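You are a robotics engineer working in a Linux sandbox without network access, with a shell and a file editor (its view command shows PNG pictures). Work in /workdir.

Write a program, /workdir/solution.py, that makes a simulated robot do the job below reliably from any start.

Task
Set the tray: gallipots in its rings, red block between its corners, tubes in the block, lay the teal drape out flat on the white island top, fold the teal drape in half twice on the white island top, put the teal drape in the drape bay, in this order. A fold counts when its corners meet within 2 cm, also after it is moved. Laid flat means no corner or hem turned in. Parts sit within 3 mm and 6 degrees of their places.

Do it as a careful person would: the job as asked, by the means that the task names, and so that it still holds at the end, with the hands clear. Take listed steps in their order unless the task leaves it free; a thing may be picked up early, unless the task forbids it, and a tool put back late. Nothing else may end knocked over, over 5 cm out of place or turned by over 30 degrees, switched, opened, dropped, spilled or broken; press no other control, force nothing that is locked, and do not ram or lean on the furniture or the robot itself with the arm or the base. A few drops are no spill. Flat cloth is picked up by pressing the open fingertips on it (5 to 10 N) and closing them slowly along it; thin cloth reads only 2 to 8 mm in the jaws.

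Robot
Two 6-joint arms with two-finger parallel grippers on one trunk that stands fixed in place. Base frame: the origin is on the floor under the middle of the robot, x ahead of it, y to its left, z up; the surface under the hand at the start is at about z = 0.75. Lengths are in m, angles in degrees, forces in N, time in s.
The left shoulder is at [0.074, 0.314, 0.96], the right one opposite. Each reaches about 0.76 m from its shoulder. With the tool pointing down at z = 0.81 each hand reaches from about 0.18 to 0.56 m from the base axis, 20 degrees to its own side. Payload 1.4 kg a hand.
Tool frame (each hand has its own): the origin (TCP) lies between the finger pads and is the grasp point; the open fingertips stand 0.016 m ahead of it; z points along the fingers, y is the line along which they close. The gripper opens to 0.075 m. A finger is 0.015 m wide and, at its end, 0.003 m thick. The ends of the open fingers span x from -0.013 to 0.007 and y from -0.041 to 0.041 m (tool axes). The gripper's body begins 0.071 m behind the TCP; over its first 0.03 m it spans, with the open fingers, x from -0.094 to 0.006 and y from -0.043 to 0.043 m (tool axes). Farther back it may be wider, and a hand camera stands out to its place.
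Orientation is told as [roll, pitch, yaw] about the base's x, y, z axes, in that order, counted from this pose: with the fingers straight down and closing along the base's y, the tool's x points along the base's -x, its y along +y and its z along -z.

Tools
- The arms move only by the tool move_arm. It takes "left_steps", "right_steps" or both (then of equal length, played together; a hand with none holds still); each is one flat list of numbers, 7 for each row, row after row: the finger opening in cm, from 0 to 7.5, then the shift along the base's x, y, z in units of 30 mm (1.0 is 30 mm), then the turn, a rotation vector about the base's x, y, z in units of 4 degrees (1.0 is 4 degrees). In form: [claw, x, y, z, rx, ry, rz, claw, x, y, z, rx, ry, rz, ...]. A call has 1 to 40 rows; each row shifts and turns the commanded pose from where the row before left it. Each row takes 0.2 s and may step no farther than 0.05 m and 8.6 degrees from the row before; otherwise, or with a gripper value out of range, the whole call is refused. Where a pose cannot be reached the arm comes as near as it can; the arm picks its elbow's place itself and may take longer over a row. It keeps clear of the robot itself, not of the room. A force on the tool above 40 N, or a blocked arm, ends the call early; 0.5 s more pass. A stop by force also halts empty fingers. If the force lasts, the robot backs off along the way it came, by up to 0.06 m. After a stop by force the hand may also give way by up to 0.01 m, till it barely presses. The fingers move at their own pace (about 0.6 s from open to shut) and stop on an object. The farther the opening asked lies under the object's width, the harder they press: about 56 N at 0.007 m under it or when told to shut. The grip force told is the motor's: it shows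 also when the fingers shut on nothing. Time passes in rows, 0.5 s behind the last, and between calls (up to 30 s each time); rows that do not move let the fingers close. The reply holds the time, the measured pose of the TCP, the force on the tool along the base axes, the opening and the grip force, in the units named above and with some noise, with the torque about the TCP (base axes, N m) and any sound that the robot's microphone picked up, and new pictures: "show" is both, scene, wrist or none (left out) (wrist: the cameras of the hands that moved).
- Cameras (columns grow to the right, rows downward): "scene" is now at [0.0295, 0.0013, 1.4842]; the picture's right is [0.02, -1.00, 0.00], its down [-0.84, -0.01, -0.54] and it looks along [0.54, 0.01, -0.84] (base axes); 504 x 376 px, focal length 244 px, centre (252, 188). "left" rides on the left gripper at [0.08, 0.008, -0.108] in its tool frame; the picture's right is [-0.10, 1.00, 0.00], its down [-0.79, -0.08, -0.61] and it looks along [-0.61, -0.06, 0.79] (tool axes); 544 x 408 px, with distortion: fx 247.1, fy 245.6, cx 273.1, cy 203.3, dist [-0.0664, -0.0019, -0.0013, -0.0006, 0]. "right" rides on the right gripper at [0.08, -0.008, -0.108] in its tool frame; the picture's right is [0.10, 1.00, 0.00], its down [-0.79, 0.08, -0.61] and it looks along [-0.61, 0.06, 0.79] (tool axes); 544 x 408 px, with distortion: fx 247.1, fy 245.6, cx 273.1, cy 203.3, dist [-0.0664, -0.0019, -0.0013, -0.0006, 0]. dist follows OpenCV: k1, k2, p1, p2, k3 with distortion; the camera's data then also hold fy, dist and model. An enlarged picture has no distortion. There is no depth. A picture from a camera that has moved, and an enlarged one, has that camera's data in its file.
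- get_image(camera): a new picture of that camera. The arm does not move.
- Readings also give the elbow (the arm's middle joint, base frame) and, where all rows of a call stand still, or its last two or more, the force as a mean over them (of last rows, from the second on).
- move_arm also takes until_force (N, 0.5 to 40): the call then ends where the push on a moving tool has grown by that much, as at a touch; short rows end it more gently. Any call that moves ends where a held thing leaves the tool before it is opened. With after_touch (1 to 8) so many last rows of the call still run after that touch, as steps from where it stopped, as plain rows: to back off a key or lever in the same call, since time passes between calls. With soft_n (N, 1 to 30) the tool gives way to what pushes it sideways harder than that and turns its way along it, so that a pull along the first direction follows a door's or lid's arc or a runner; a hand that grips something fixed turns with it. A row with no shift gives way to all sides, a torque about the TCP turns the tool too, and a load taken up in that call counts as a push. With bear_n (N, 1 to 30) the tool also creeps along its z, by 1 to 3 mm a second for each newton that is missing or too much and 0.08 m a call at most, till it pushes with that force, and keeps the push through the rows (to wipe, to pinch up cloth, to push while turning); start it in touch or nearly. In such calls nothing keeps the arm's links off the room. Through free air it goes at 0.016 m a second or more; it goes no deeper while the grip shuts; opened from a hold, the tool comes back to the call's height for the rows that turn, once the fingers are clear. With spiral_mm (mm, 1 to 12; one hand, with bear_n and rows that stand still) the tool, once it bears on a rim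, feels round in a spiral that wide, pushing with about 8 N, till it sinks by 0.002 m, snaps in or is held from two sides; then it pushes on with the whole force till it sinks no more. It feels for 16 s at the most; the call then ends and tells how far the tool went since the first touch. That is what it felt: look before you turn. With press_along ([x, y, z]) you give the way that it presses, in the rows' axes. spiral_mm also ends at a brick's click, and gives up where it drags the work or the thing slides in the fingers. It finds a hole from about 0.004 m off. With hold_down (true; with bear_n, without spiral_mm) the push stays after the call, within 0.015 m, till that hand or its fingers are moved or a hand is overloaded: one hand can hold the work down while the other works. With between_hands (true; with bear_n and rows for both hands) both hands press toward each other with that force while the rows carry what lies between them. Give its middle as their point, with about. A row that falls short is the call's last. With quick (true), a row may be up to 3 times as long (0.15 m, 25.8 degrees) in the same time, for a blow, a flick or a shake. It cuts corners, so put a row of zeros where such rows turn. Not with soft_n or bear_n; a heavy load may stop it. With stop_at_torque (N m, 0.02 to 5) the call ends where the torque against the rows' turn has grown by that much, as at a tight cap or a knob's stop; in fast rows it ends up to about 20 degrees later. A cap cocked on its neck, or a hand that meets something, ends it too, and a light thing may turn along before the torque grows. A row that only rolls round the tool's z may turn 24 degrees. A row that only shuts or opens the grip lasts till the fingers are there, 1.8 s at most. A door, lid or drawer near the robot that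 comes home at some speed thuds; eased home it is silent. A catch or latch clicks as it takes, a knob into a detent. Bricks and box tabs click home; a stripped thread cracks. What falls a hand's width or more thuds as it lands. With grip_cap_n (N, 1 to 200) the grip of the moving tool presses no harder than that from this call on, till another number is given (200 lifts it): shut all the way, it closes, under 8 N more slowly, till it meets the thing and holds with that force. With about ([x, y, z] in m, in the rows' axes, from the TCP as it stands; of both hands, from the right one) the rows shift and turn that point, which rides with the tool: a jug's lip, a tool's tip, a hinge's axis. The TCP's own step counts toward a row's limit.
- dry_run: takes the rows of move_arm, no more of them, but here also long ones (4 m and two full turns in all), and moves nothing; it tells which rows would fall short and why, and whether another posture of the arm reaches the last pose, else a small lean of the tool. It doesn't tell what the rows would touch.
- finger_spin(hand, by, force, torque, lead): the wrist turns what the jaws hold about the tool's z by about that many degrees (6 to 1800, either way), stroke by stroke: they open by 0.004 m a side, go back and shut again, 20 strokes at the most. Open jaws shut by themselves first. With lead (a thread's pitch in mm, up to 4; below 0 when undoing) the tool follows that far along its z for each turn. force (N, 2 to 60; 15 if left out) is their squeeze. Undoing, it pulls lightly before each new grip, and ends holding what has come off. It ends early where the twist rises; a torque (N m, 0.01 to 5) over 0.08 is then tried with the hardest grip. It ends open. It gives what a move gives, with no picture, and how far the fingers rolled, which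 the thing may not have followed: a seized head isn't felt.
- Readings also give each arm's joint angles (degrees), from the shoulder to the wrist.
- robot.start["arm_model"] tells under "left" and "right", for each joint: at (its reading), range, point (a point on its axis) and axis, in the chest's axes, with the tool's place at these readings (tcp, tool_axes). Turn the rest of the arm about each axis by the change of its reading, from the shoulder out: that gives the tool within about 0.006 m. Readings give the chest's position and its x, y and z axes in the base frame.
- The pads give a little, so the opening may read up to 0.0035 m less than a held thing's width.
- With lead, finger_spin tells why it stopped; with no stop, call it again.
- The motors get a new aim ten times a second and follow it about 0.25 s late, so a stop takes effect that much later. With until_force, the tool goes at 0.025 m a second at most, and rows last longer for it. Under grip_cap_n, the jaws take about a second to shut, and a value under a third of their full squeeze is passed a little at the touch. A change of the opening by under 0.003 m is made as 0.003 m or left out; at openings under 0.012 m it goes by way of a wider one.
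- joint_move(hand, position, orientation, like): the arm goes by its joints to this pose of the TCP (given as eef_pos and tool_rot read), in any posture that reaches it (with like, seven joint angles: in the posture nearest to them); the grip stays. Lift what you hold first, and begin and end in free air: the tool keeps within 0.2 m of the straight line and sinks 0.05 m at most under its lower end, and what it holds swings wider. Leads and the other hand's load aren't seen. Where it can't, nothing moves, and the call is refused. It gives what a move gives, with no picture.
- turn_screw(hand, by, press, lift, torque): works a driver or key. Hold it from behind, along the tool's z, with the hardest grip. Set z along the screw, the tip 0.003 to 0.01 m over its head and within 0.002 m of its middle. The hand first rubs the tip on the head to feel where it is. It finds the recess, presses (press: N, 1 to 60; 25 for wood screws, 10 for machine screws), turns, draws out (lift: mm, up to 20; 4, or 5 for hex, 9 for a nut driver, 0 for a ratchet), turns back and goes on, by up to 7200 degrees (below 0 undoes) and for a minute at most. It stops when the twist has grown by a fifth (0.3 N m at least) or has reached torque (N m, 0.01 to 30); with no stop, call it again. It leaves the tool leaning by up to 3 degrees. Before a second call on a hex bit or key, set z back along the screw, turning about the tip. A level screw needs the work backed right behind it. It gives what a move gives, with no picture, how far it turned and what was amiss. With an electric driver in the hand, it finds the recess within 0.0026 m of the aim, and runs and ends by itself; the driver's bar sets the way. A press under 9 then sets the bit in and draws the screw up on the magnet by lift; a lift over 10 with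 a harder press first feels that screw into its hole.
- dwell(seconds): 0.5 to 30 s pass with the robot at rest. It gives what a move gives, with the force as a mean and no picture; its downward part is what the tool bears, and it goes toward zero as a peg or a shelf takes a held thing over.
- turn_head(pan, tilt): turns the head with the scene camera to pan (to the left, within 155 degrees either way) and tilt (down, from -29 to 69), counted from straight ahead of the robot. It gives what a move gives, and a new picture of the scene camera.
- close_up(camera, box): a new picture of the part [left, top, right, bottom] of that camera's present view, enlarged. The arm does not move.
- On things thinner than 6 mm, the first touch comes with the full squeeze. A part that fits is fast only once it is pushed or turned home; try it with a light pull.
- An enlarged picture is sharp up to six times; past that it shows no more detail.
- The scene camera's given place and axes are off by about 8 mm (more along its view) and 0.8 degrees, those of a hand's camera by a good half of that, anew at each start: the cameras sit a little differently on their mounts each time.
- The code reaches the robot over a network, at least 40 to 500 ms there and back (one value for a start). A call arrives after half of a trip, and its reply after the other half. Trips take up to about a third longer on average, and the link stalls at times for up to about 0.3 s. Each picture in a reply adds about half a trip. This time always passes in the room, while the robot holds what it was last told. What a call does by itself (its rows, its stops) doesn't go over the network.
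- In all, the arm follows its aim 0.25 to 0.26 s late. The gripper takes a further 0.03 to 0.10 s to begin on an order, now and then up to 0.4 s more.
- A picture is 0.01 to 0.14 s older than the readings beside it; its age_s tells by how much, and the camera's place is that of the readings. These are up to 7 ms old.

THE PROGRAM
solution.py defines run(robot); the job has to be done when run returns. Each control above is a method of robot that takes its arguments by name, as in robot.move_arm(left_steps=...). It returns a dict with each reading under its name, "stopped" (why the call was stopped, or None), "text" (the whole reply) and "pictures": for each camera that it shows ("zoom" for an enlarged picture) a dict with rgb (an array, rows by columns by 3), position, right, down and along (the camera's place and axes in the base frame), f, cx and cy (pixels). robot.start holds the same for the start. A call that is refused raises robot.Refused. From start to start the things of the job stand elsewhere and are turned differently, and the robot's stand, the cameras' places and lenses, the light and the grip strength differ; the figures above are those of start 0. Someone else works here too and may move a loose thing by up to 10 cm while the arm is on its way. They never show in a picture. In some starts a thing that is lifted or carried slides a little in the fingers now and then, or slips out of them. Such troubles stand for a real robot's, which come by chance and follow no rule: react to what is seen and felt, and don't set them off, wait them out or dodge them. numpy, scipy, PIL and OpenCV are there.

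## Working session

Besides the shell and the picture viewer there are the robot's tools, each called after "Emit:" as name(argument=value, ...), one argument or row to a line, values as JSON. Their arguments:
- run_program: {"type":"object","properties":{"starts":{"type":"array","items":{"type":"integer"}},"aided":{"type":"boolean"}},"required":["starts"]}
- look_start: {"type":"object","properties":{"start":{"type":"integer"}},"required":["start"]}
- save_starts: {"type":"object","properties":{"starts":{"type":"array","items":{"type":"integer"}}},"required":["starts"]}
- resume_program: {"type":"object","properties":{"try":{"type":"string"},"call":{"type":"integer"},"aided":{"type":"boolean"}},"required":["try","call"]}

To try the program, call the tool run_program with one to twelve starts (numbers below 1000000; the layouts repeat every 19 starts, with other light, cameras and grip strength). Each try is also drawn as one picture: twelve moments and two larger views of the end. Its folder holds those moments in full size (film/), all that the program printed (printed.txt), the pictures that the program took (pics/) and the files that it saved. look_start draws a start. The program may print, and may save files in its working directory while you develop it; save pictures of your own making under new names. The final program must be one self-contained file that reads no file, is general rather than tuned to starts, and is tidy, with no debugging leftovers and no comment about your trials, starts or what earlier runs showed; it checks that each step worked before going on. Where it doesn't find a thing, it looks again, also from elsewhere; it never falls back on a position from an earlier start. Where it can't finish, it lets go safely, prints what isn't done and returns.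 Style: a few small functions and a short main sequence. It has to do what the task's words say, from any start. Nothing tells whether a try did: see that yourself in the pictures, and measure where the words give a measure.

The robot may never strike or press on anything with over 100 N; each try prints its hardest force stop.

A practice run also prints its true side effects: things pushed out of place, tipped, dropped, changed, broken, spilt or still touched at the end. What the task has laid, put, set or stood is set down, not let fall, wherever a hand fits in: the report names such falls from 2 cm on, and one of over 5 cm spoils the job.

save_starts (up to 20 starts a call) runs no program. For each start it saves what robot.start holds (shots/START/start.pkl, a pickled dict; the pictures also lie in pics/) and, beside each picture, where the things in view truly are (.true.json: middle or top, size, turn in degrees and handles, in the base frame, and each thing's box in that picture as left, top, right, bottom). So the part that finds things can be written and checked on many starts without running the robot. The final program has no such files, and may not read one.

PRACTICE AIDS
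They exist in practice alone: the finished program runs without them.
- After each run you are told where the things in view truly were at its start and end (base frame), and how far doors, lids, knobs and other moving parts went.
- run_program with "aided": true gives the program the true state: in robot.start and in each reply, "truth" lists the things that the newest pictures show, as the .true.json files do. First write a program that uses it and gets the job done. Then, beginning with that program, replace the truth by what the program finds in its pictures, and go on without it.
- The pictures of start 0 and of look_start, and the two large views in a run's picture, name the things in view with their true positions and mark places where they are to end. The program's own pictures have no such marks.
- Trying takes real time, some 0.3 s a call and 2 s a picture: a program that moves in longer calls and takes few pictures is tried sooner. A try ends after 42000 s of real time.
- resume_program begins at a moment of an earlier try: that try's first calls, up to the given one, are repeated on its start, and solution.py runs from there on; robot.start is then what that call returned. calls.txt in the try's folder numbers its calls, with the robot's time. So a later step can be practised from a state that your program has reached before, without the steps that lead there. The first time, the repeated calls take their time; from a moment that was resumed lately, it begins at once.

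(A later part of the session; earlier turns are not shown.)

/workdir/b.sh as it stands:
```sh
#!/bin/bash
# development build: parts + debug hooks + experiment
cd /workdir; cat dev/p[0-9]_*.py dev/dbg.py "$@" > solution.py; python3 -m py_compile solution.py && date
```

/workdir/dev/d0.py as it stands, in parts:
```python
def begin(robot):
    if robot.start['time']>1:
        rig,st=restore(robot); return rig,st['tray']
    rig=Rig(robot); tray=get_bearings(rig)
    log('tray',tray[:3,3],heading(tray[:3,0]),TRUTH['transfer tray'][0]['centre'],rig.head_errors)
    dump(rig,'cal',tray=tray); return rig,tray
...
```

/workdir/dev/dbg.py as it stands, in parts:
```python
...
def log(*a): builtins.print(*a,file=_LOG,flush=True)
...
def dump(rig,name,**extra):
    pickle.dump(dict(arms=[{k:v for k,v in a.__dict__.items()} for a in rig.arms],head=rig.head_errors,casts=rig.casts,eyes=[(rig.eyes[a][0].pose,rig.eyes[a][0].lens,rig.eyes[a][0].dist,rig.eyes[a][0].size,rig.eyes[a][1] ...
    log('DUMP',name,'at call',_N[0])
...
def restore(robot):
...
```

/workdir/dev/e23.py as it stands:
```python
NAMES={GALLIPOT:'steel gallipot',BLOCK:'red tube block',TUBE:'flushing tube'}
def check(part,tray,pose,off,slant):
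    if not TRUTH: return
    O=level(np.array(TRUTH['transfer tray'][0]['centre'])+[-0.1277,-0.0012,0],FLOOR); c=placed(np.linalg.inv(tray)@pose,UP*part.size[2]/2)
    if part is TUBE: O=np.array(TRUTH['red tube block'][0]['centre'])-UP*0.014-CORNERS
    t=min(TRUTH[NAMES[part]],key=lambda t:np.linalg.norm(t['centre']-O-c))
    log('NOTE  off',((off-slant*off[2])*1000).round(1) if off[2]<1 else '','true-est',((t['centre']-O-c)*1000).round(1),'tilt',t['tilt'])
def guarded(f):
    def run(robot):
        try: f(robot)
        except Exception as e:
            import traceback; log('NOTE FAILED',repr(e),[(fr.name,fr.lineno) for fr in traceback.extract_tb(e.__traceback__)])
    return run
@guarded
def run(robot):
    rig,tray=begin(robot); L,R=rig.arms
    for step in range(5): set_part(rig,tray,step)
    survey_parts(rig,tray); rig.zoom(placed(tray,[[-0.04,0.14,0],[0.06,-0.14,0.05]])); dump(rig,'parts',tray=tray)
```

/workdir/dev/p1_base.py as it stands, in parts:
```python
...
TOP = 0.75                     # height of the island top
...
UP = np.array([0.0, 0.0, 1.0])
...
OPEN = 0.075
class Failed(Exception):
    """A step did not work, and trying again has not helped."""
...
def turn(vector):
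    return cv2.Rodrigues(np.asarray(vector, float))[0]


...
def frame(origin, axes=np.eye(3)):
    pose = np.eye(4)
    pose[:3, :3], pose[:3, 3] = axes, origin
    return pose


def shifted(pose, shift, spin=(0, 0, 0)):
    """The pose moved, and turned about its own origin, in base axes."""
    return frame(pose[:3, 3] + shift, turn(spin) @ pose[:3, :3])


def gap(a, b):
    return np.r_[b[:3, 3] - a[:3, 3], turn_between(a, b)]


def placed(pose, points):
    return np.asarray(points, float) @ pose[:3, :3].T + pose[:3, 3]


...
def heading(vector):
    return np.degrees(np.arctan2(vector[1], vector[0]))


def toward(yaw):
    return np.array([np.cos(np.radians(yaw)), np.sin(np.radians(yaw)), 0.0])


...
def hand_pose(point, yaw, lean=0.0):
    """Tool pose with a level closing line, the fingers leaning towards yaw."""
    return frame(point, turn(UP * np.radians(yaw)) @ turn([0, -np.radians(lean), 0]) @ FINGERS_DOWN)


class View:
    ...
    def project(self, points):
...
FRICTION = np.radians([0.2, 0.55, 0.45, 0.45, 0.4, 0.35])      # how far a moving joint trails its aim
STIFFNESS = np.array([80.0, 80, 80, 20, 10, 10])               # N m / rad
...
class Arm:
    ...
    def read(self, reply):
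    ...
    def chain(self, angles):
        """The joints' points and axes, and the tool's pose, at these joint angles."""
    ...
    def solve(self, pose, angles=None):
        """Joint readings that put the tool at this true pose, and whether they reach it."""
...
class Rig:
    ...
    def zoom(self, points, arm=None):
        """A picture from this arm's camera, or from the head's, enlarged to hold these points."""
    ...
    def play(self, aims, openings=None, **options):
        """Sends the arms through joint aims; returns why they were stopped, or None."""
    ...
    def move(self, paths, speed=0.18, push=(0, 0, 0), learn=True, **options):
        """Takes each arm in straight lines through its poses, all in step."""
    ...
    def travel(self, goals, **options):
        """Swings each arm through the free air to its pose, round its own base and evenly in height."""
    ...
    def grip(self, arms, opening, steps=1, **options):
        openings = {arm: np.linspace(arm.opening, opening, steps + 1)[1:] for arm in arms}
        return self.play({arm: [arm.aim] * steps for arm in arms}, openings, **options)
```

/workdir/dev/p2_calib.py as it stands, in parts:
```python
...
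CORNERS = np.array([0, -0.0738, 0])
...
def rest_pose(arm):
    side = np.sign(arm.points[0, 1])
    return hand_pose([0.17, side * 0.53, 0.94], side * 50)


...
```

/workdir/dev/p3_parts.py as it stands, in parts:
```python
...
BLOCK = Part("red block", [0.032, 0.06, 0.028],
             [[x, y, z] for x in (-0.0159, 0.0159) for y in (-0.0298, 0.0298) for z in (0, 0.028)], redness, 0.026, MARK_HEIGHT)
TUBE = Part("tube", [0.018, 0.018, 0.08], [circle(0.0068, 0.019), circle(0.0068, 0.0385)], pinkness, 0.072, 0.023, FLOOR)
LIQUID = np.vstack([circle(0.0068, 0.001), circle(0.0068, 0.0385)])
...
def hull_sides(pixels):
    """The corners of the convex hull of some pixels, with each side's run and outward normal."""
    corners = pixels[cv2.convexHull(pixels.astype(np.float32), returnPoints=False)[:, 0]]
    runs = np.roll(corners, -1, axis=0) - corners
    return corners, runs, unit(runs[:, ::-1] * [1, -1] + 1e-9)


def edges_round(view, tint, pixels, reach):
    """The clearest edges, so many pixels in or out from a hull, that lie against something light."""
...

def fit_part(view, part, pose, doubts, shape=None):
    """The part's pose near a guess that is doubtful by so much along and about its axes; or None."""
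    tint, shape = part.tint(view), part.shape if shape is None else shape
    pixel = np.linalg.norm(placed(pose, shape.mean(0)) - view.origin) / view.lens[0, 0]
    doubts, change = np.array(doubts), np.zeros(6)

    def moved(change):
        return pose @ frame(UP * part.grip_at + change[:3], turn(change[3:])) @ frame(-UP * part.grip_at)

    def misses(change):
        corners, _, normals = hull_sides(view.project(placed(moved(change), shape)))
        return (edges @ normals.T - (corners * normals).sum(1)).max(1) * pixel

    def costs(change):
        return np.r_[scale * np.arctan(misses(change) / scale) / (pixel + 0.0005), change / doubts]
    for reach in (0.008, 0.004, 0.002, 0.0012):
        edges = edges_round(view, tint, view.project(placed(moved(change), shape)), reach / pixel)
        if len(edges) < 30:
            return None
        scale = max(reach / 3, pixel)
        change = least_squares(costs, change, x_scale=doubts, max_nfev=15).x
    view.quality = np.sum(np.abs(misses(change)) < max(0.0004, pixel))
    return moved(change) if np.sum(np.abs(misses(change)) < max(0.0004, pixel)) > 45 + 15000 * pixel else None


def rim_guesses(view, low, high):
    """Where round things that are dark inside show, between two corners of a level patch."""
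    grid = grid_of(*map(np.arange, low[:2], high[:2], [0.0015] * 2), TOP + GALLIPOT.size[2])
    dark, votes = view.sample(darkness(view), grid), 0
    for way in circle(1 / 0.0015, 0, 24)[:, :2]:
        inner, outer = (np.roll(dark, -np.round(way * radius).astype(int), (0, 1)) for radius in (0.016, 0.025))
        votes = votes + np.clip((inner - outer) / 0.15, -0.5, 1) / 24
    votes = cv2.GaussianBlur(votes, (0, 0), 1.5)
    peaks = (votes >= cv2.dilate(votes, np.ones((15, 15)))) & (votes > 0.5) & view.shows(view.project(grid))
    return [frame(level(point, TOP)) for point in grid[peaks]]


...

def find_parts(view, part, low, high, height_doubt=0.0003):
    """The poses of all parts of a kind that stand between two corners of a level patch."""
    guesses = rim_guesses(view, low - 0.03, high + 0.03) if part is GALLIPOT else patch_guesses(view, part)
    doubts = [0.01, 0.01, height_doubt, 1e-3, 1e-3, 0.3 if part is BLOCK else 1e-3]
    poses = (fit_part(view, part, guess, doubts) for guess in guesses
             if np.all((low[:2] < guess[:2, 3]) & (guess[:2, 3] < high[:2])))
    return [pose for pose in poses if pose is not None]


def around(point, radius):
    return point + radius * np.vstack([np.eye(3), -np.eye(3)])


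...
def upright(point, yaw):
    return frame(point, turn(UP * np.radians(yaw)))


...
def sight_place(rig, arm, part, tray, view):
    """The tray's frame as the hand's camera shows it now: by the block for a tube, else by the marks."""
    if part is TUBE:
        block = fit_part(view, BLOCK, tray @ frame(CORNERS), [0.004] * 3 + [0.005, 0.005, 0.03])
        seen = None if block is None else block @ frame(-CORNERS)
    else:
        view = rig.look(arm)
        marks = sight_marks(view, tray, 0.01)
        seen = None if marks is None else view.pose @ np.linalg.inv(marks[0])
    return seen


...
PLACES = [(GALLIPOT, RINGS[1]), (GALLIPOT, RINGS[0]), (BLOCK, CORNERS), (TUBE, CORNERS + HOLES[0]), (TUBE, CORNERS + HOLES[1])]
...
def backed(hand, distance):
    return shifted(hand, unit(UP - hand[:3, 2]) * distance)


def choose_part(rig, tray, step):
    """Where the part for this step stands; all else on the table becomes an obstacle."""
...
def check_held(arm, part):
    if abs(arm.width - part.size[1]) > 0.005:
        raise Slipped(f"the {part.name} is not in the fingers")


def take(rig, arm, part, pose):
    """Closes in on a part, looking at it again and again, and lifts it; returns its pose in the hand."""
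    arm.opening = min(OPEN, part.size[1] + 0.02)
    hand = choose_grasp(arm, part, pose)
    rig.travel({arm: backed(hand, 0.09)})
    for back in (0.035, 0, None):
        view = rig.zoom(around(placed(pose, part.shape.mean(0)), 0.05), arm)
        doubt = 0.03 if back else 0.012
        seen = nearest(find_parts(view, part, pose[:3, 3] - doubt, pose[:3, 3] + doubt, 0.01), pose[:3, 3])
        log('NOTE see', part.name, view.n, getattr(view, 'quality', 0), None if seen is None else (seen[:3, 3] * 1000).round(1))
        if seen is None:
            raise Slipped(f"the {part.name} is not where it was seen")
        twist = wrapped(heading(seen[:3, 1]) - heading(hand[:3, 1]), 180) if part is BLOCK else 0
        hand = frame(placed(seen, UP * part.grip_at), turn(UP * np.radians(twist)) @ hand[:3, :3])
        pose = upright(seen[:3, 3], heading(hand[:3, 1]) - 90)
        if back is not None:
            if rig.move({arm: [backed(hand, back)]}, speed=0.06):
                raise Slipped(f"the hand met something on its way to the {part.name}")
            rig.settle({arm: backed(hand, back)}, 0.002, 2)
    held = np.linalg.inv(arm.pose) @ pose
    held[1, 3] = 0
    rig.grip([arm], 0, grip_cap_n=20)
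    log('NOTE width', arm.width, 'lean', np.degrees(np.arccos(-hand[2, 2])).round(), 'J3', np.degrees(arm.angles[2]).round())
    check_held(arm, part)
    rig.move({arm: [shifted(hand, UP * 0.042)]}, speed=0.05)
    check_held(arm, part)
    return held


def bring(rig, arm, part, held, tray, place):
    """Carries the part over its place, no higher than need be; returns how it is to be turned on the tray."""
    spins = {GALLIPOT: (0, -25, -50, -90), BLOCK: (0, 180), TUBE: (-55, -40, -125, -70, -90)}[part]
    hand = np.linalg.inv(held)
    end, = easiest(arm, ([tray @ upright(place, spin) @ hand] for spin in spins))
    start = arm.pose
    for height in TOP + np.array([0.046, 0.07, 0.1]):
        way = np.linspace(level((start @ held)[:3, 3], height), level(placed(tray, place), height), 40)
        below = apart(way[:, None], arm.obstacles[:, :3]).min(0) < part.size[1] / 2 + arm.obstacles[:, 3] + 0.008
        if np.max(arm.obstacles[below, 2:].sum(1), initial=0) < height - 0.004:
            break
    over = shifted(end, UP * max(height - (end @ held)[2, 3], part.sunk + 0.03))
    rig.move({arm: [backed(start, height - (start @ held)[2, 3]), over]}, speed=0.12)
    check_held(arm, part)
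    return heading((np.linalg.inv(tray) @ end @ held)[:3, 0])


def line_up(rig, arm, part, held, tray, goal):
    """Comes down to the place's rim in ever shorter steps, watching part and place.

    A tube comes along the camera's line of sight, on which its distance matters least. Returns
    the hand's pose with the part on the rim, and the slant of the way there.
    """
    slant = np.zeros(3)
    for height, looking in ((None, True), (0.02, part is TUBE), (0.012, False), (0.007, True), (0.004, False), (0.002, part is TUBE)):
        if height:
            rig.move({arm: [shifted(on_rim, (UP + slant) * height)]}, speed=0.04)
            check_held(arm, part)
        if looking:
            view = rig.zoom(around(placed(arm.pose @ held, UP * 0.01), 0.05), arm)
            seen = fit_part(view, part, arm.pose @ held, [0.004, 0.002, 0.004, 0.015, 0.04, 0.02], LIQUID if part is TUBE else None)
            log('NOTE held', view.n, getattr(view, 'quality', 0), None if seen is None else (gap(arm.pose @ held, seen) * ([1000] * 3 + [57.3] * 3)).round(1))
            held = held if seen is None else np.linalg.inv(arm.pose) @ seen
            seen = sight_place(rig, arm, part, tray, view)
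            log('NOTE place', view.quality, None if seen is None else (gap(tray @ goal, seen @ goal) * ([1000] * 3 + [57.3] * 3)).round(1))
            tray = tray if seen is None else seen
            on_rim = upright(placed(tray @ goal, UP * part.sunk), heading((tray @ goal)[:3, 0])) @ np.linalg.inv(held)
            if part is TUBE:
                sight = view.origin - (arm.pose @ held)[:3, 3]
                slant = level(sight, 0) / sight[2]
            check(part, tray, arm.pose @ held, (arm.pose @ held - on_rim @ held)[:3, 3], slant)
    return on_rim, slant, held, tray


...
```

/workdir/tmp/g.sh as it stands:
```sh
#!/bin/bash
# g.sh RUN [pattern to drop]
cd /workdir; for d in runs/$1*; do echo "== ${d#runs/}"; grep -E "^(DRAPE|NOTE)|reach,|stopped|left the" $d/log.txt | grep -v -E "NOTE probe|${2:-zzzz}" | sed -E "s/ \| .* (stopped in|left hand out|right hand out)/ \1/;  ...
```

View /workdir/runs/054_start4/film.png

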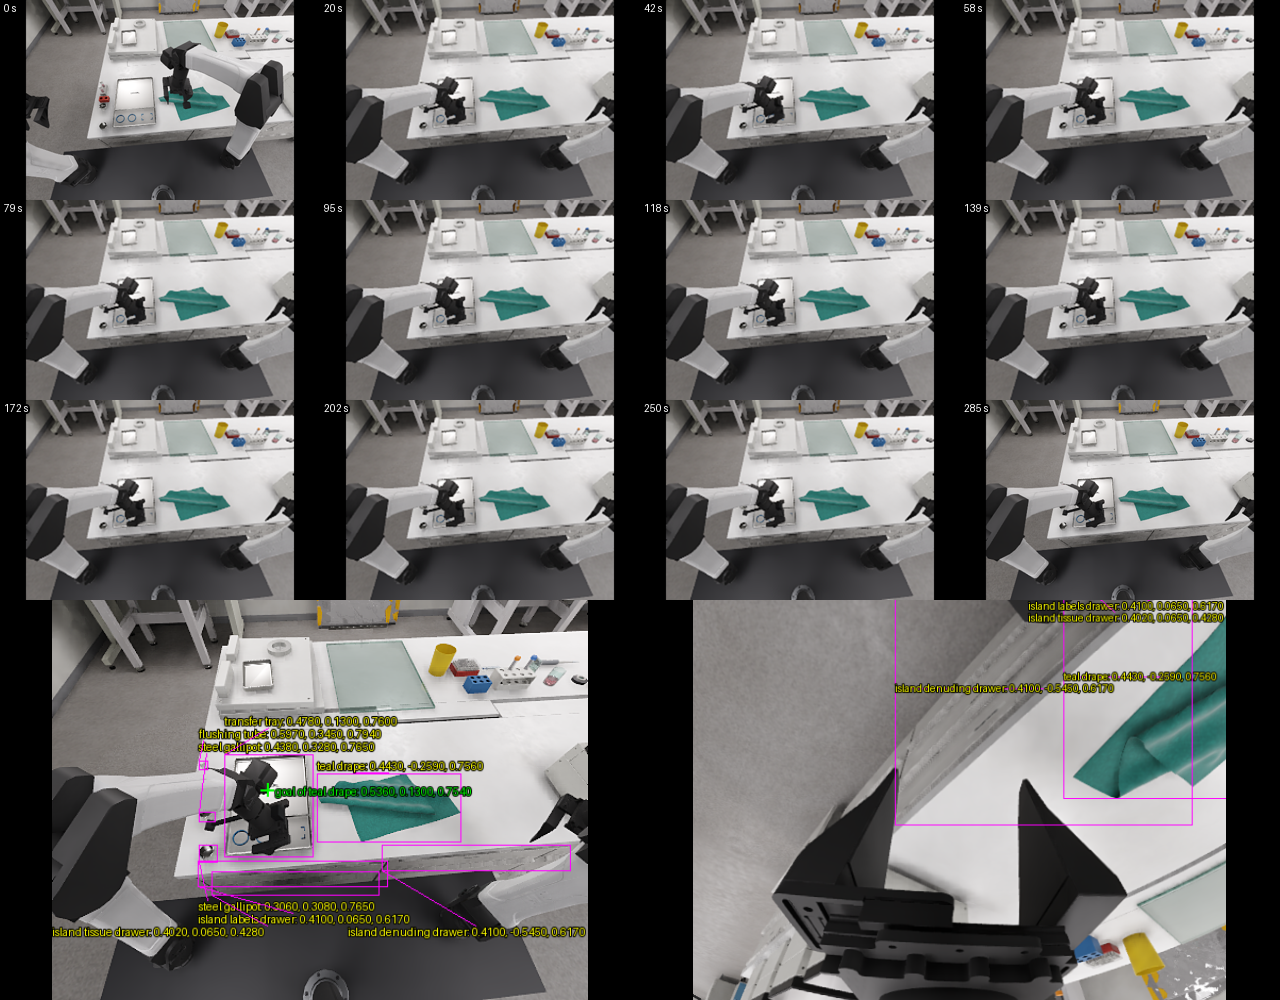

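```bash
cd /workdir && cp dev/p3_parts.py tmp/p3_old.py && python3 - <<'EOF'
s=open('dev/p3_parts.py').read()
a=s.index('def fit_part('); b=s.index('def rim_guesses')
s=s[:a]+'''def fit_part(views, part, pose, doubts, shape=None):
    """The part's pose near a guess that is doubtful by so much along and about its axes; or None."""
    shape, doubts, change = part.shape if shape is None else shape, np.array(doubts), np.zeros(6)
    tints = {view: part.tint(view) for view in views}
    pixel = {view: np.linalg.norm(placed(pose, shape.mean(0)) - view.origin) / view.lens[0, 0] for view in views}

    def moved(change):
        return pose @ frame(UP * part.grip_at + change[:3], turn(change[3:])) @ frame(-UP * part.grip_at)

    def misses(view, change):
        corners, _, normals = hull_sides(view.project(placed(moved(change), shape)))
        return (edges[view] @ normals.T - (corners * normals).sum(1)).max(1) * pixel[view]

    def costs(change):
        return np.concatenate([scale * np.arctan(misses(view, change) / scale) / (pixel[view] + 0.0005)
                               for view in views] + [change / doubts])
    for reach in (0.008, 0.004, 0.002, 0.0012):
        edges = {view: edges_round(view, tints[view], view.project(placed(moved(change), shape)), reach / pixel[view])
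                 for view in views}
        if min(map(len, edges.values())) < 30:
            return None
        scale = max(reach / 3, *pixel.values())
        change = least_squares(costs, change, x_scale=doubts, max_nfev=15).x
    spare = [np.sum(np.abs(misses(view, change)) < max(0.0004, pixel[view])) - 40 - 15000 * pixel[view] for view in views]
    QUALITY[:] = np.round(spare).astype(int).tolist()
    return moved(change) if min(spare) > 0 else None


QUALITY = []


'''+s[b:]
s=s.replace("poses = (fit_part(view, part, guess, doubts)","poses = (fit_part([view], part, guess, doubts)")
s=s.replace("block = fit_part(view, BLOCK,","block = fit_part([view], BLOCK,")
s=s.replace('''def find_parts(view, part, low, high, height_doubt=0.0003):''','''def find_parts(view, part, low, high, height_doubt=0.0003, known=()):''')
s=s.replace("for guess in guesses\n","for guess in (*known, *guesses)\n")
s=s.replace("pose[:3, 3] + doubt, 0.01), pose[:3, 3])","pose[:3, 3] + doubt, 0.01, [pose] * (not back)), pose[:3, 3])")
s=s.replace("getattr(view, 'quality', 0)","QUALITY")
s=s.replace("TUBE: (-55, -40, -125, -70, -90)","TUBE: (-50, -70, -90)")
a=s.index('def line_up('); 
s=s[:a]+'''def watch(rig, part, pose, tray, doubts, shape=None):
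    """The poses of a part, or None, and of the tray, as the left hand sees them; a tube is seen from both hands."""
    points, views = around(placed(pose, UP * 0.02), 0.045), []
    if part is TUBE:
        points = np.vstack([points, around(placed(tray, CORNERS + UP * 0.014), 0.055)])
    for arm in rig.arms if part is TUBE else [rig.left]:
        view = rig.zoom(points, arm)
        seen = sight_place(rig, arm, part, tray, view)
        log('NOTE place', view.n, QUALITY, None if seen is None else (gap(tray @ frame(CORNERS), seen @ frame(CORNERS)) * ([1000] * 3 + [57.3] * 3)).round(1))
        if seen is not None:
            tray = seen if arm is rig.left else tray
            view.pose = tray @ np.linalg.inv(seen) @ view.pose
        views.append(view)
    seen = fit_part(views, part, pose, doubts, shape)
    log('NOTE part', QUALITY, None if seen is None else (gap(pose, seen) * ([1000] * 3 + [57.3] * 3)).round(1))
    check(part, tray, pose if seen is None else seen)
    return seen, tray


def creep(rig, arm, foot, mouth, height):
    """Lowers a point in the hand to so high over a mouth, or into it; tells whether it got there freely.

    Joints that move slowly go in jerks. So the wrist stays at rest, base and elbow are set first,
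    and the shoulder, which jerks most, takes the point through the mouth by itself.
    """
    arm.aim = np.r_[arm.aim[:3], arm.angles[3:]]
    for count in range(150):
        point = placed(arm.pose, foot)
        joints, axes, _ = arm.chain(arm.angles + arm.offsets)
        levers, above = np.cross(axes, point - joints).T, point[2] - mouth[2]
        short = np.linalg.solve(levers[:, :3], mouth + UP * min(0, above - 0.001) - point)
        astray = np.abs(short) * [1, 0, 1] > np.radians(0.07 if -0.002 < above < 0.007 else 0.2)
        ratios = levers[2] / (FRICTION * STIFFNESS)
        force = ratios @ ((arm.angles - arm.aim) / FRICTION) / (ratios @ ratios)
        log('creep', (1000 * (point - mouth)).round(1), np.degrees(short).round(2), np.degrees(arm.aim - arm.angles).round(2), force.round(1))
        if force > 3.5 or above < height and (height < 0 or not astray.any()):
            break
        step = np.clip(short * 0.7, -0.004, 0.004) * astray
        step[1] = np.sign(short[1]) * np.radians(0.12 if above > -0.003 else 0.35) * (not astray.any())
        slack = (arm.angles - arm.aim)[:3]
        rig.play({arm: [arm.aim + np.r_[step + slack * (slack * step > 0) / 2, 0, 0, 0]]})
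        if arm.width < 0.005:
            break
    log('NOTE creep', count, (1000 * (point - mouth)).round(1), force.round(1))
    return above < height


def put(rig, arm, part, held, tray, goal):
    """Lowers the held part into its place, looking at both on the way; begins anew if it catches on the rim."""
    for _ in range(8):
        for height in (0.016, 0.009, -0.004) if part is not TUBE else (0.016, 0.009, 0.005, -0.006):
            seen, tray = watch(rig, part, arm.pose @ held, tray, [0.004, 0.002, 0.004, 0.02, 0.1 if part is TUBE else 0.04, 0.02],
                               LIQUID if part is TUBE else None)
            held = held if seen is None else np.linalg.inv(arm.pose) @ seen
            mouth = upright(placed(tray @ goal, UP * part.sunk), heading((tray @ goal)[:3, 0]))
            if height > 0.01:
                rig.move({arm: [shifted(mouth, UP * height) @ np.linalg.inv(held)]}, speed=0.05)
            else:
                entered = creep(rig, arm, held[:3, 3], mouth[:3, 3], height)
            check_held(arm, part)
        if entered:
            creep(rig, arm, held[:3, 3], mouth[:3, 3], 0.0015 - part.sunk)
            return tray
        rig.move({arm: [shifted(arm.pose, UP * 0.022)]}, speed=0.05, learn=False)
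    raise Failed(f"the {part.name} does not go into its place")


def sits(rig, arm, part, tray, goal):
    """Lets go of the part, and tells whether it stands upright in its place."""
    rig.grip([arm], min(OPEN, part.size[1] + 0.012))
    rig.move({arm: [shifted(arm.pose, UP * 0.035)]}, speed=0.05, learn=False)
    pose, tray = watch(rig, part, tray @ goal, tray, [0.004, 0.004, 0.003, 0.1, 0.1, 0.1])
    if pose is None:
        return False
    off = gap(tray @ goal @ frame(UP * part.size[2] / 2), pose @ frame(UP * part.size[2] / 2))
    log('NOTE sits', (off * ([1000] * 3 + [57.3] * 3)).round(1))
    return np.linalg.norm(off[:3]) < 0.005 and np.linalg.norm(off[3:]) < (0.2 if part is TUBE else 0.08)


def withdraw(rig, arm):
    """Opens the fingers and takes the hand up and back to its resting place."""
    if arm.opening == 0:
        rig.grip([arm], min(OPEN, arm.width + 0.014))
    rig.move({arm: [backed(arm.pose, max(0, TOP + 0.125 - arm.point[2]))]}, speed=0.12)
    rig.travel({arm: rest_pose(arm)})


def set_part(rig, tray, step):
    part, place = PLACES[step]
    arm = rig.left
    for _ in range(6):
        try:
            pose = choose_part(rig, tray, step)
            if part is TUBE:
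                rig.travel({rig.right: hand_pose(placed(tray, CORNERS) + UP * 0.16 - toward(50) * 0.18, 50, 17)})
            held = take(rig, arm, part, pose)
            goal = upright(place, bring(rig, arm, part, held, tray, place))
            seated = sits(rig, arm, part, put(rig, arm, part, held, tray, goal), goal)
        except Slipped as e:
            log('NOTE SLIPPED', e)
            seated = False
        for hand in rig.arms:
            withdraw(rig, hand)
        if seated:
            return
    raise Failed(f"a {part.name} would not sit in its place")
'''
open('dev/p3_parts.py','w').write(s)
s=open('dev/e23.py').read()
s=s.replace("def check(part,tray,pose,off,slant):","def check(part,tray,pose):").replace("log('NOTE  off',((off-slant*off[2])*1000).round(1) if off[2]<1 else '','true-est'","log('NOTE    true-est'")
s=s.replace("for step in range(5): set_part(rig,tray,step)","for step in range(STEP[0],5): set_part(rig,tray,step); dump(rig,f'step{step}',tray=tray,step=step+1)")
open('dev/e23.py','w').write(s)
s=open('dev/d0.py').read()
s=s.replace("rig,st=restore(robot); return","rig,st=restore(robot); STEP[0]=st.get('step',0); return")
s="STEP=[0]\n"+s
open('dev/d0.py','w').write(s)
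EOF
./b.sh dev/d0.py dev/e23.py
```

```text
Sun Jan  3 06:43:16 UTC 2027
```

Emit:
run_program(
  starts=[3,4,9,12],
  aided=true,
)

```text
start 3: the program ran to its end; ended at 2210 s after 1801 calls; force stops 0; side effects: et tube1 is still touched; picture: runs/055_start3/film.png
truly, at the start (base frame, m): steel gallipot middle [0.314, 0.423, 0.765], turned 122.0 degrees; steel gallipot middle [0.399, 0.449, 0.765], turned -63.0 degrees; red tube block middle [0.531, 0.421, 0.764], turned -99.0 degrees; flushing tube middle [0.629, 0.447, 0.794], turned -86.0 degrees; flushing tube middle [0.673, 0.45, 0.794], turned -86.0 degrees; teal drape middle [0.429, -0.178, 0.756], its own corners [[0.363, -0.015, 0.751], [0.259, -0.352, 0.751], [0.479, -0.318, 0.751], [0.58, 0.004, 0.751]], 47% lying open; white island top top [0.525, -0.115, 0.75], turned -90.0 degrees; drape bay top [0.536, 0.23, 0.754], turned -90.0 degrees; transfer tray middle [0.478, 0.23, 0.76], turned -90.0 degrees; island labels drawer middle [0.41, 0.165, 0.617], slid to 0.0 (shut 0.0, open 0.361)
truly, at the end (base frame, m): steel gallipot middle [0.35, 0.247, 0.769], turned 93.0 degrees; steel gallipot middle [0.35, 0.319, 0.769], turned -89.0 degrees; red tube block middle [0.351, 0.154, 0.768], turned -90.0 degrees; flushing tube middle [0.352, 0.138, 0.799], turned -149.0 degrees; flushing tube middle [0.364, 0.173, 0.855], turned -150.0 degrees; teal drape middle [0.429, -0.178, 0.756], its own corners [[0.363, -0.015, 0.751], [0.259, -0.352, 0.751], [0.479, -0.318, 0.751], [0.58, 0.004, 0.751]], 47% lying open; white island top top [0.525, -0.115, 0.75], turned -90.0 degrees; drape bay top [0.536, 0.23, 0.754], turned -90.0 degrees; transfer tray middle [0.478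, 0.23, 0.76], turned -90.0 degrees; island labels drawer middle [0.41, 0.165, 0.617], slid to 0.0 (shut 0.0, open 0.361); white tube stand middle [0.649, 0.448, 0.763], turned -86.0 degrees
truly, parts that move: island labels drawer slides from 0 (shut) to 361 (open) mm: 0 at the start, 0 to 0 on the way, 0 at the end; yellow carry incubator lid turns from 0 (shut) to 95 (open) degrees: -0 at the start, -0 to -0 on the way, -0 at the end; island denuding drawer slides from 0 (shut) to 361 (open) mm: 0 at the start, 0 to 0 on the way, 0 at the end; island tissue drawer slides from 0 (shut) to 361 (open) mm: 0 at the start, 0 to 0 on the way, 0 at the end; yellow carry incubator latch turns from 0 (shut) to 90 (open) degrees: 0 at the start, 0 to 0 on the way, 0 at the end

start 4: the program ran to its end; ended at 645 s after 738 calls; force stops 0; side effects: none; picture: runs/055_start4/film.png
truly, at the start (base frame, m): steel gallipot middle [0.306, 0.308, 0.765], turned -158.0 degrees; steel gallipot middle [0.438, 0.328, 0.765], turned -105.0 degrees; red tube block middle [0.497, 0.331, 0.764], turned -91.0 degrees; flushing tube middle [0.553, 0.345, 0.794], turned -90.0 degrees; flushing tube middle [0.597, 0.345, 0.794], turned -90.0 degrees; teal drape middle [0.443, -0.259, 0.756], its own corners [[0.305, -0.148, 0.751], [0.378, -0.493, 0.751], [0.554, -0.357, 0.751], [0.486, -0.026, 0.751]], 47% lying open; white island top top [0.525, -0.215, 0.75], turned -90.0 degrees; drape bay top [0.536, 0.13, 0.754], turned -90.0 degrees; transfer tray middle [0.478, 0.13, 0.76], turned -90.0 degrees; island labels drawer middle [0.41, 0.065, 0.617], slid to 0.0 (shut 0.0, open 0.361); white tube stand middle [0.575, 0.345, 0.763], turned -90.0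 degrees
truly, at the end (base frame, m): steel gallipot middle [0.35, 0.147, 0.769], turned -161.0 degrees; steel gallipot middle [0.349, 0.218, 0.769], turned -107.0 degrees; red tube block middle [0.35, 0.054, 0.768], turned -91.0 degrees; flushing tube middle [0.348, 0.036, 0.799], turned -148.0 degrees; flushing tube middle [0.35, 0.07, 0.799], turned -147.0 degrees; teal drape middle [0.443, -0.259, 0.756], its own corners [[0.305, -0.148, 0.751], [0.378, -0.493, 0.751], [0.554, -0.357, 0.751], [0.486, -0.026, 0.751]], 47% lying open; white island top top [0.525, -0.215, 0.75], turned -90.0 degrees; drape bay top [0.536, 0.13, 0.754], turned -90.0 degrees; island denuding drawer middle [0.41, -0.545, 0.617], slid to 0.0 (shut 0.0, open 0.361)
truly, parts that move: island labels drawer slides from 0 (shut) to 361 (open) mm: 0 at the start, 0 to 0 on the way, 0 at the end; island denuding drawer slides from 0 (shut) to 361 (open) mm: 0 at the start, 0 to 0 on the way, 0 at the end; island tissue drawer slides from 0 (shut) to 361 (open) mm: 0 at the start, 0 to 0 on the way, 0 at the end

start 9: the program ran to its end; ended at 1219 s after 1420 calls; force stops 0; side effects: et tube0 is still touched; picture: runs/055_start9/film.png
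truly, at the start (base frame, m): steel gallipot middle [0.295, 0.306, 0.765], turned -78.0 degrees; steel gallipot middle [0.361, 0.283, 0.765], turned -91.0 degrees; red tube block middle [0.435, 0.279, 0.764], turned -99.0 degrees; flushing tube middle [0.529, 0.255, 0.794], turned -75.0 degrees; flushing tube middle [0.571, 0.266, 0.794], turned -75.0 degrees; teal drape middle [0.462, -0.344, 0.756], its own corners [[0.314, -0.248, 0.751], [0.423, -0.584, 0.751], [0.583, -0.43, 0.751], [0.482, -0.108, 0.751]], 48% lying open; white island top top [0.475, -0.265, 0.75], turned -90.0 degrees; drape bay top [0.486, 0.08, 0.754], turned -90.0 degrees; transfer tray middle [0.428, 0.08, 0.76], turned -90.0 degrees; island labels drawer middle [0.36, 0.015, 0.617], slid to 0.0 (shut 0.0, open 0.361); white tube stand middle [0.55, 0.261, 0.763], turned -75.0 degrees
truly, at the end (base frame, m): steel gallipot middle [0.301, 0.168, 0.769], turned -75.0 degrees; steel gallipot middle [0.299, 0.099, 0.769], turned -89.0 degrees; red tube block middle [0.299, 0.006, 0.768], turned -90.0 degrees; flushing tube middle [0.321, -0.034, 0.822], turned -122.0 degrees; flushing tube middle [0.57, 0.266, 0.794], turned -75.0 degrees; teal drape middle [0.462, -0.344, 0.756], its own corners [[0.314, -0.248, 0.751], [0.423, -0.584, 0.751], [0.583, -0.43, 0.751], [0.482, -0.108, 0.751]], 48% lying open; white island top top [0.475, -0.265, 0.75], turned -90.0 degrees; drape bay top [0.486, 0.08, 0.754], turned -90.0 degrees; transfer tray middle [0.428, 0.08, 0.76], turned -90.0 degrees; island labels drawer middle [0.36, 0.015, 0.617], slid to 0.0 (shut 0.0, open 0.361); white tube stand middle [0.549, 0.261, 0.763], turned -76.0 degrees
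truly, parts that move: island labels drawer slides from 0 (shut) to 361 (open) mm: 0 at the start, 0 to 0 on the way, 0 at the end; island denuding drawer slides from 0 (shut) to 361 (open) mm: 0 at the start, 0 to 0 on the way, 0 at the end; island tissue drawer slides from 0 (shut) to 361 (open) mm: 0 at the start, 0 to 0 on the way, 0 at the end

start 12: the program ran to its end; ended at 870 s after 955 calls; force stops 0; side effects: none; picture: runs/055_start12/film.png
truly, at the start (base frame, m): steel gallipot middle [0.283, 0.428, 0.765], turned 62.0 degrees; steel gallipot middle [0.395, 0.436, 0.765], turned -93.0 degrees; red tube block middle [0.462, 0.448, 0.764], turned -90.0 degrees; flushing tube middle [0.583, 0.406, 0.794], turned -89.0 degrees; flushing tube middle [0.627, 0.407, 0.794], turned -89.0 degrees; teal drape middle [0.436, -0.18, 0.756], its own corners [[0.328, -0.041, 0.751], [0.319, -0.394, 0.751], [0.522, -0.301, 0.751], [0.532, 0.036, 0.751]], 48% lying open; white island top top [0.475, -0.115, 0.75], turned -90.0 degrees; drape bay top [0.486, 0.23, 0.754], turned -90.0 degrees; transfer tray middle [0.428, 0.23, 0.76], turned -90.0 degrees; island labels drawer middle [0.36, 0.165, 0.617], slid to 0.0 (shut 0.0, open 0.361)
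truly, at the end (base frame, m): steel gallipot middle [0.299, 0.248, 0.769], turned 31.0 degrees; steel gallipot middle [0.299, 0.318, 0.769], turned -115.0 degrees; red tube block middle [0.3, 0.154, 0.768], turned -91.0 degrees; flushing tube middle [0.3, 0.139, 0.799], turned -168.0 degrees; flushing tube middle [0.301, 0.17, 0.799], turned -146.0 degrees; teal drape middle [0.436, -0.18, 0.756], its own corners [[0.328, -0.041, 0.751], [0.319, -0.394, 0.751], [0.522, -0.301, 0.751], [0.532, 0.036, 0.751]], 48% lying open; white island top top [0.475, -0.115, 0.75], turned -90.0 degrees; drape bay top [0.486, 0.23, 0.754], turned -90.0 degrees; yellow carry incubator lid middle [0.329, -0.855, 0.913], turned to -0.0 degrees (shut 0.0, open 95.0); island denuding drawer middle [0.36, -0.445, 0.617], slid to 0.0 (shut 0.0, open 0.361); yellow carry incubator middle [0.34, -0.855, 0.838], turned 90.0 degrees; transfer tray middle [0.428, 0.23, 0.76], turned -90.0 degrees; yellow carry incubator latch middle [0.447, -0.855, 0.933], turned to 0.0 degrees (shut 0.0, open 90.0)
truly, parts that move: island labels drawer slides from 0 (shut) to 361 (open) mm: 0 at the start, 0 to 0 on the way, 0 at the end; yellow carry incubator lid turns from 0 (shut) to 95 (open) degrees: -0 at the start, -0 to -0 on the way, -0 at the end; island denuding drawer slides from 0 (shut) to 361 (open) mm: 0 at the start, 0 to 0 on the way, 0 at the end; yellow carry incubator latch turns from 0 (shut) to 90 (open) degrees: 0 at the start, 0 to 0 on the way, 0 at the end; island tissue drawer slides from 0 (shut) to 361 (open) mm: 0 at the start, 0 to 0 on the way, 0 at the end; island fourth cable flap turns from 0 (shut) to 95 (open) degrees: -0 at the start, -0 to -0 on the way, -0 at the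 end
```

```bash
cd /workdir && tmp/g.sh 055_start4 "NOTE see|survey" | awk '{printf "%s | ", $0} /creep|sits/{print ""}' | cut -c1-260
```

```text
== 055_start4 | width .0399 lean .0 J3 130.0 | place 33 38 -2.7 .5 -1.2 0. .9 -.1  | part 55 3. .1 .5 .3 -1. 0.  |  true-est .2 -.1 -.5 tilt 0 | place 36 55 .7 -.9 -0. -.2 -0. -.1  | part 53 .6 .3 -.9 .1 -.5 -0.  |  true-est -1. -.1 -0. tilt 1 | creep 22 4.5 -
place 60 53 -.6 .6 .2 0. 0. 0.  | part 47 -.1 -.2 -.3 -0. -.2 -0.  |  true-est -.7 -.5 -0. tilt 1 | creep 49 1.6 .1 -4.4 2.6 | 
creep 2 .5 .4 -4.8 4.7 | 
place 115 47 .1 1.3 .5 .1 -.1 .1  | part 58 .6 -.8 .6 -1.8 -1.2 -.1  |  true-est -.6 .5 0. tilt 0 | sits .3 -1.7 -0. -1.8 -1.1 -.2  | 
width .0399 lean .0 J3 91.0 | place 133 29 -2.4 1.2 -1.6 .2 .3 -.1  | part 55 3.6 .5 2.1 .3 -1.2 0.  |  true-est -1.4 -.4 .4 tilt 0 | place 136 55 .1 .9 -.4 -.1 .1 .2  | part 52 .4 .1 -.2 0. -.3 0.  |  true-est -1.6 -.7 .7 tilt 1 | creep 34 5.7 -1.2 8.9 1.2 | 
place 172 52 -.7 -.1 -.3 0. -.1 -.1  | part 53 .1 .1 -.4 .1 -.1 -0.  |  true-est -1.4 -.2 .3 tilt 2 | creep 63 .3 0. -4. 1.9 | 
creep 1 -.3 .1 -5.4 1.3 | 
place 240 53 -.1 .7 1.1 -.1 .2 .1  | part 58 -1.1 -.3 .9 -2. 0. -.1  |  true-est -.5 .3 .1 tilt 0 | sits -.8 -.5 -.1 -1.9 -.1 -.2  | 
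width .0598 lean 15.0 J3 91.0 | place 258 50 1.3 -.5 .9 -.3 -.3 0.  | part 51 .1 -.2 1.8 -0. 2. .2  |  true-est -1.3 .1 .7 tilt 1 | place 261 51 -1. -.1 -.1 .1 .3 -0.  | part 48 -.7 .2 -.4 .1 .7 .2  |  true-est -.4 .1 .5 tilt 2 | creep 23 4. -3.3 8.5 .8 | 
place 286 48 -.2 .1 .5 -.1 -.2 -0.  | part 45 -.4 .4 .5 .1 .3 .2  |  true-est -1.3 .3 .6 tilt 2 | creep 39 -1.2 1.1 -4.5 .3 | 
creep 0 -1.2 1.1 -4.5 .1 | 
place 329 45 None | part 38 .4 .3 .2 -.2 .1 .5  |  true-est -1.7 -.3 -.2 tilt 0 | sits .4 .3 .2 -.2 .1 .5  | 
width .0168 lean 15.0 J3 62.0 | place 350 29 .3 -3.2 .4 0. -0. .5  | place 351 29 -2.2 5. -6.2 -0. 0. -.2  | part 21 57 -.4 -2.3 -1. -1.4 .5 0.  |  true-est .3 0. -2.7 tilt 2 | place 353 17 .3 .1 -.3 0. -0. .2  | place 354 22 -2.2 5.2 -6. -0. 0. -.2  | part 64
place 377 2 1.2 -6.1 -1.6 -0. -0. -.1  | place 378 21 -3.8 10.8 -4.2 -0. -0. -.3  | part 22 48 3.4 -3.5 -3.6 .2 0. 0.  |  true-est -1.9 -2.8 .3 tilt 1 | creep 7 1.8 -1.2 3.9 .7 | 
place 386 5 -.9 -.7 .7 -0. 0. -.1  | place 387 16 -3.1 11.3 -4.7 -0. -0. -.3  | part 0 42 .2 -.1 .1 -.1 -.8 0.  |  true-est -2. -2.6 .6 tilt 1 | creep 46 .2 -.4 -1.4 3.5 | 
place 435 8 .5 1.3 .6 -0. 0. 0.  | place 436 28 -3.4 10.3 -5.5 -0. -0. -.2  | part 24 64 -1.1 1.2 1.1 1. 1.2 -0.  |  true-est -1.3 -2.5 -.1 tilt 2 | place 438 7 .5 -.9 -.3 -0. -0. .1  | place 439 21 -3.9 11. -5.1 -0. -0. -.4  | part 15 61 .3 -.6 -1. -.1 0. -0.
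place 471 9 -.4 -.1 -1.2 -0. -0. -.2  | place 472 19 -3.6 11.1 -3.9 -0. -0. 0.  | part 8 38 .5 -.4 -.6 -.4 -.5 -0.  |  true-est -1.6 -2.7 0. tilt 1 | creep 7 2.1 -1.4 5. 1.2 | 
place 480 7 -.1 .2 0. -0. -0. -0.  | place 481 20 -3.5 10.9 -3.8 -0. -0. -.1  | part 3 42 .5 .3 0. 0. -.8 0.  |  true-est -2. -2.2 .1 tilt 1 | creep 38 -0. 1.1 -6. 2.8 | 
creep 29 -.1 .5 -22.7 2.7 | 
place 551 12 1.3 -1.1 -3.5 0. 0. -.1  | place 552 25 -4.8 11.3 -.7 0. 0. -.1  | part 29 7 .3 2.2 -3.4 3.5 2.9 .9  |  true-est -2.1 -1.8 0. tilt 0 | sits 1.1 .8 -0. 3.5 2.9 1.  | 
width .017 lean 25.0 J3 65.0 | place 571 4 .4 -3.8 .9 -0. -0. .5  | place 572 19 -2.8 4.9 -6.5 -0. -0. -.7  | part 59 55 1.2 -2.4 4.4 -.5 1. 0.  |  true-est -.4 -.2 -1.9 tilt 1 | place 574 -4 None | place 575 18 -2.9 4.8 -6.4 -0. -0. -.6  | part 44 54 .2 -.4 .
place 604 -1 None | place 605 14 -3. 4.6 -6.2 -0. -0. -.7  | part 42 50 -.3 .1 .3 -.3 -.2 -0.  |  true-est .3 -.5 -1.9 tilt 1 | creep 26 2.3 -1.5 4.9 .5 | 
place 632 1 -1. 0. .5 -0. -0. .2  | place 633 11 -2.1 4.5 -6.6 -0. -0. -.8  | part 46 51 -.4 .3 -.1 0. -0. 0.  |  true-est .4 -.1 -1.4 tilt 2 | creep 47 -1.2 .3 -8.9 1.2 | 
creep 42 .2 1.1 -21.7 2.9 | 
place 725 0 None | place 726 5 -.6 4.9 -6.7 0. -0. -1.7  | part 37 -11 None |  true-est 1. 0. 0. tilt 0 | FAILED Failed 'no tube was found standing free' 'run' 1585 'run' 1592 'set_part' 1059 'choose_part' 902  | 
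```

```bash
cd /workdir && for s in 3 9 12; do echo == $s; tmp/g.sh 055_start$s | grep -E "creep|sits|SLIP|FAIL|width" | awk '{printf "%s | ", $0} /sits/{print ""}' | sed 's/creep //g' | cut -c1-700; echo; done
```

```text
== 3
width .0407 lean .0 J3 123.0 | 33 5.2 -.3 7.1 .4 | 85 -.8 .3 -4.1 .4 | 5 1.1 .1 -4.9 1.0 | sits -1.1 -1.2 1.2 -.9 1.6 -.5  | 
width .0409 lean .0 J3 97.0 | 29 6.3 .3 8.6 -.9 | 55 -.2 -.5 -4.9 -1.1 | 0 -.2 -.5 -4.9 .1 | sits -1.3 .5 .9 -1. 1.8 -1.1  | 
width .0598 lean 5.0 J3 51.0 | 23 4.9 -2.6 9. -1.6 | 70 .2 .9 -4. -.0 | 4 .2 .8 -4.8 1.6 | sits .3 -.2 -0. .6 -5. -.6  | 
width .0598 lean .0 J3 114.0 | 37 4.1 -2.8 8.6 -1.3 | 97 -.4 0. -4. .2 | 1 -.7 .3 -4.9 -1.2 | sits .9 -.5 .3 .3 -4.4 .6  | 
width .017 lean 30.0 J3 48.0 | 38 4.5 -2.1 8.9 -1.0 | 16 1.7 -1.2 4. -1.2 | 54 -1.5 1.4 -6.4 -.7 | 47 .7 -.7 -21.8 3.8 | sits .6 .2 1.3 -1.6 0. .3  | 
width .017 lean 40.0 J3 50.0 | 59 4.9 -.6 8.2 .6 | 33 4.1 -1.4 5.2 3.5 | 1 4.6 -.8 4.5 4.0 | 90 4.4 -1.1 8.2 3.2 | 28 3. -1.3 4.9 2.7 | 5 3.9 -1.1 4.9 3.5 | 95 5. -.6 8.5 2.1 | 24 3.6 -.7 5.3 3.5 | 7 3.8 -.7 5.3 3.6 | 75 5. -2. 8.5 2.5 | 46 4.1 -1.5 5.2 3.8 | 0 4.4 -1.8 5.4 3.9 | 86 4.1 -.8 8.1 1.5 | 26 4.2 -1.2 5.8 3.5 | 2 4.4 -1.4 5.6 3.5 | 88 4.1 -1.7 8.7 2.3 | 29 4.8 -.7 5.8 3.8 | 2 5.9 -.7 5. 3.7 | 90 4.2 -1.6 8.6 1.7 | 12 4.7 -.6 6. 3.6 | 2 4.5 -1.2 5.8 3.7 | 24 17.8 -5.3 38. 3.7 | 119 5.1 -2. 7.5 3.5 | 0 6. -2.6 5.6 3.5 | FAILED Failed 'the tube does not go into its place' 'run' 1585 'run' 1592 'set_part' 1064 'put' 1031  | 

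== 9
width .0409 lean .0 J3 112.0 | 25 4. -3. 8.1 .0 | 64 -1.3 .8 -4.1 .5 | 1 -1.6 .5 -4.9 .4 | sits -.9 .3 .1 -.9 -0. .1  | 
width .0399 lean .0 J3 130.0 | 42 5.5 -2.6 8.3 1.1 | 64 .9 -.1 -3.2 3.5 | 41 4. -2.4 7.1 .4 | 78 -.4 -.2 -4.2 2.2 | 1 -.9 -.3 -4.9 1.9 | sits .4 -.3 0. -1.2 1.2 .1  | 
width .0598 lean .0 J3 87.0 | 21 2.3 -2.6 6.9 .4 | 31 -.9 .4 -4.4 1.9 | 4 .3 -.5 -4. 3.7 | sits -.4 -.3 1. -.7 -4.9 -.7  | 
width .0598 lean .0 J3 91.0 | 23 2.3 -3.3 7.2 .8 | 49 1.6 -1.9 -.5 3.5 | 26 2.4 -3.3 7. 1.0 | 54 -.7 .8 -5.2 1.4 | 0 -.7 .8 -5.2 1.8 | sits -.3 .2 .3 0. -5. -.4  | 
width .0598 lean .0 J3 92.0 | 26 3.5 -2.7 8.8 2.1 | 74 2.8 -2.1 1. 3.7 | 33 2.9 -2.1 7.8 2.0 | 67 .3 .5 -5. 1.9 | 0 .3 .5 -5. 1.8 | sits 1.2 1. .8 -.3 -5. 0.  | 
width .0598 lean .0 J3 92.0 | 14 3.2 -3. 9. 1.4 | 87 -2.3 2.7 -5.9 1.8 | 0 -2.3 2.7 -5.9 4.2 | sits -1.8 2. .4 -.2 -0. -.2  | 
width .0172 lean 15.0 J3 70.0 | 4 7.2 -8.9 24.8 3.8 | 0 8.8 -8.4 36.5 3.5 | 0 8.6 -8.2 37.1 3.5 | 0 -1. -7.1 29.3 3.9 | 0 -3.4 -6.3 34.8 3.9 | 0 -3.5 -6.2 35.1 3.9 | 0 3. -9.3 30.8 7.3 | 0 3. -9.2 30.7 7.3 | 0 3.2 -9.3 30.5 7.3 | 0 6.4 -1.4 29.2 5.7 | 0 6.4 -1.4 29.3 5.7 | 0 6.4 -1.3 29.3 5.7 | 37 7.5 -9.6 28.3 3.6 | 56 2.6 -3.5 6.2 3.8 | 2 3.5 -4.9 -2.1 3.8 | 75 6.5 -7.4 19.1 3.7 | 2 10.7 -14.3 14.8 3.7 | 0 11.8 -14.2 14.2 3.7 | 62 9.5 -11.5 20.5 4.4 | 0 7.1 -7.3 23.5 3.7 | 0 6.8 -7.6 24. 3.7 | 40 10.2 -11.7 23.1 4.3 | 2 11.8 -13.8 19.6 3.7 | 2 15.2 -17. 14.5 3.7 | FAILED Failed 'the tube does not go into its place' 'run' 1585 'run' 1592 'set_part' 1064 'put' 1031  | 

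== 12
width .0409 lean .0 J3 128.0 | 27 8.5 -1.1 9. -2.1 | 75 -2.3 .6 -4.9 -.7 | 0 -2.3 .6 -4.9 -.2 | sits -2. -.6 1.1 -1.1 1.7 .6  | 
width .0406 lean .0 J3 98.0 | 39 7.7 .6 8.4 -1.1 | 87 -1.5 .1 -5.2 -.9 | 0 -1.5 .1 -5.2 -.3 | sits -2.7 -.7 1.7 -1.3 2. .1  | 
SLIPPED the red block is not where it was seen | width .0597 lean .0 J3 104.0 | 29 5.4 -2.8 8.5 -1.8 | 69 -1.4 -.1 -4.6 .0 | 0 -1.4 -.1 -4.6 -.4 | sits -.9 0. .7 -.5 .2 -.8  | 
width .0168 lean 20.0 J3 58.0 | 43 4.3 -3.2 8.9 .6 | 15 2.1 -1.7 4.6 -.9 | 84 1. .6 -6.7 .7 | 39 -.1 .2 -20. 3.8 | sits .7 .5 1. 2. 3.4 .1  | 
width .0172 lean 30.0 J3 59.0 | 45 5. -2.3 8. .9 | 15 2.7 -1.4 4.3 -.1 | 14 3.4 -1.6 4.2 3.7 | 72 4.5 -1.9 7. -.3 | 14 2. -.7 2.9 1.1 | 60 -.1 -.5 -6.3 -1.0 | 40 .7 -.3 -18.6 3.5 | sits .6 .4 4.9 3.5 .4 3.2  | 
```

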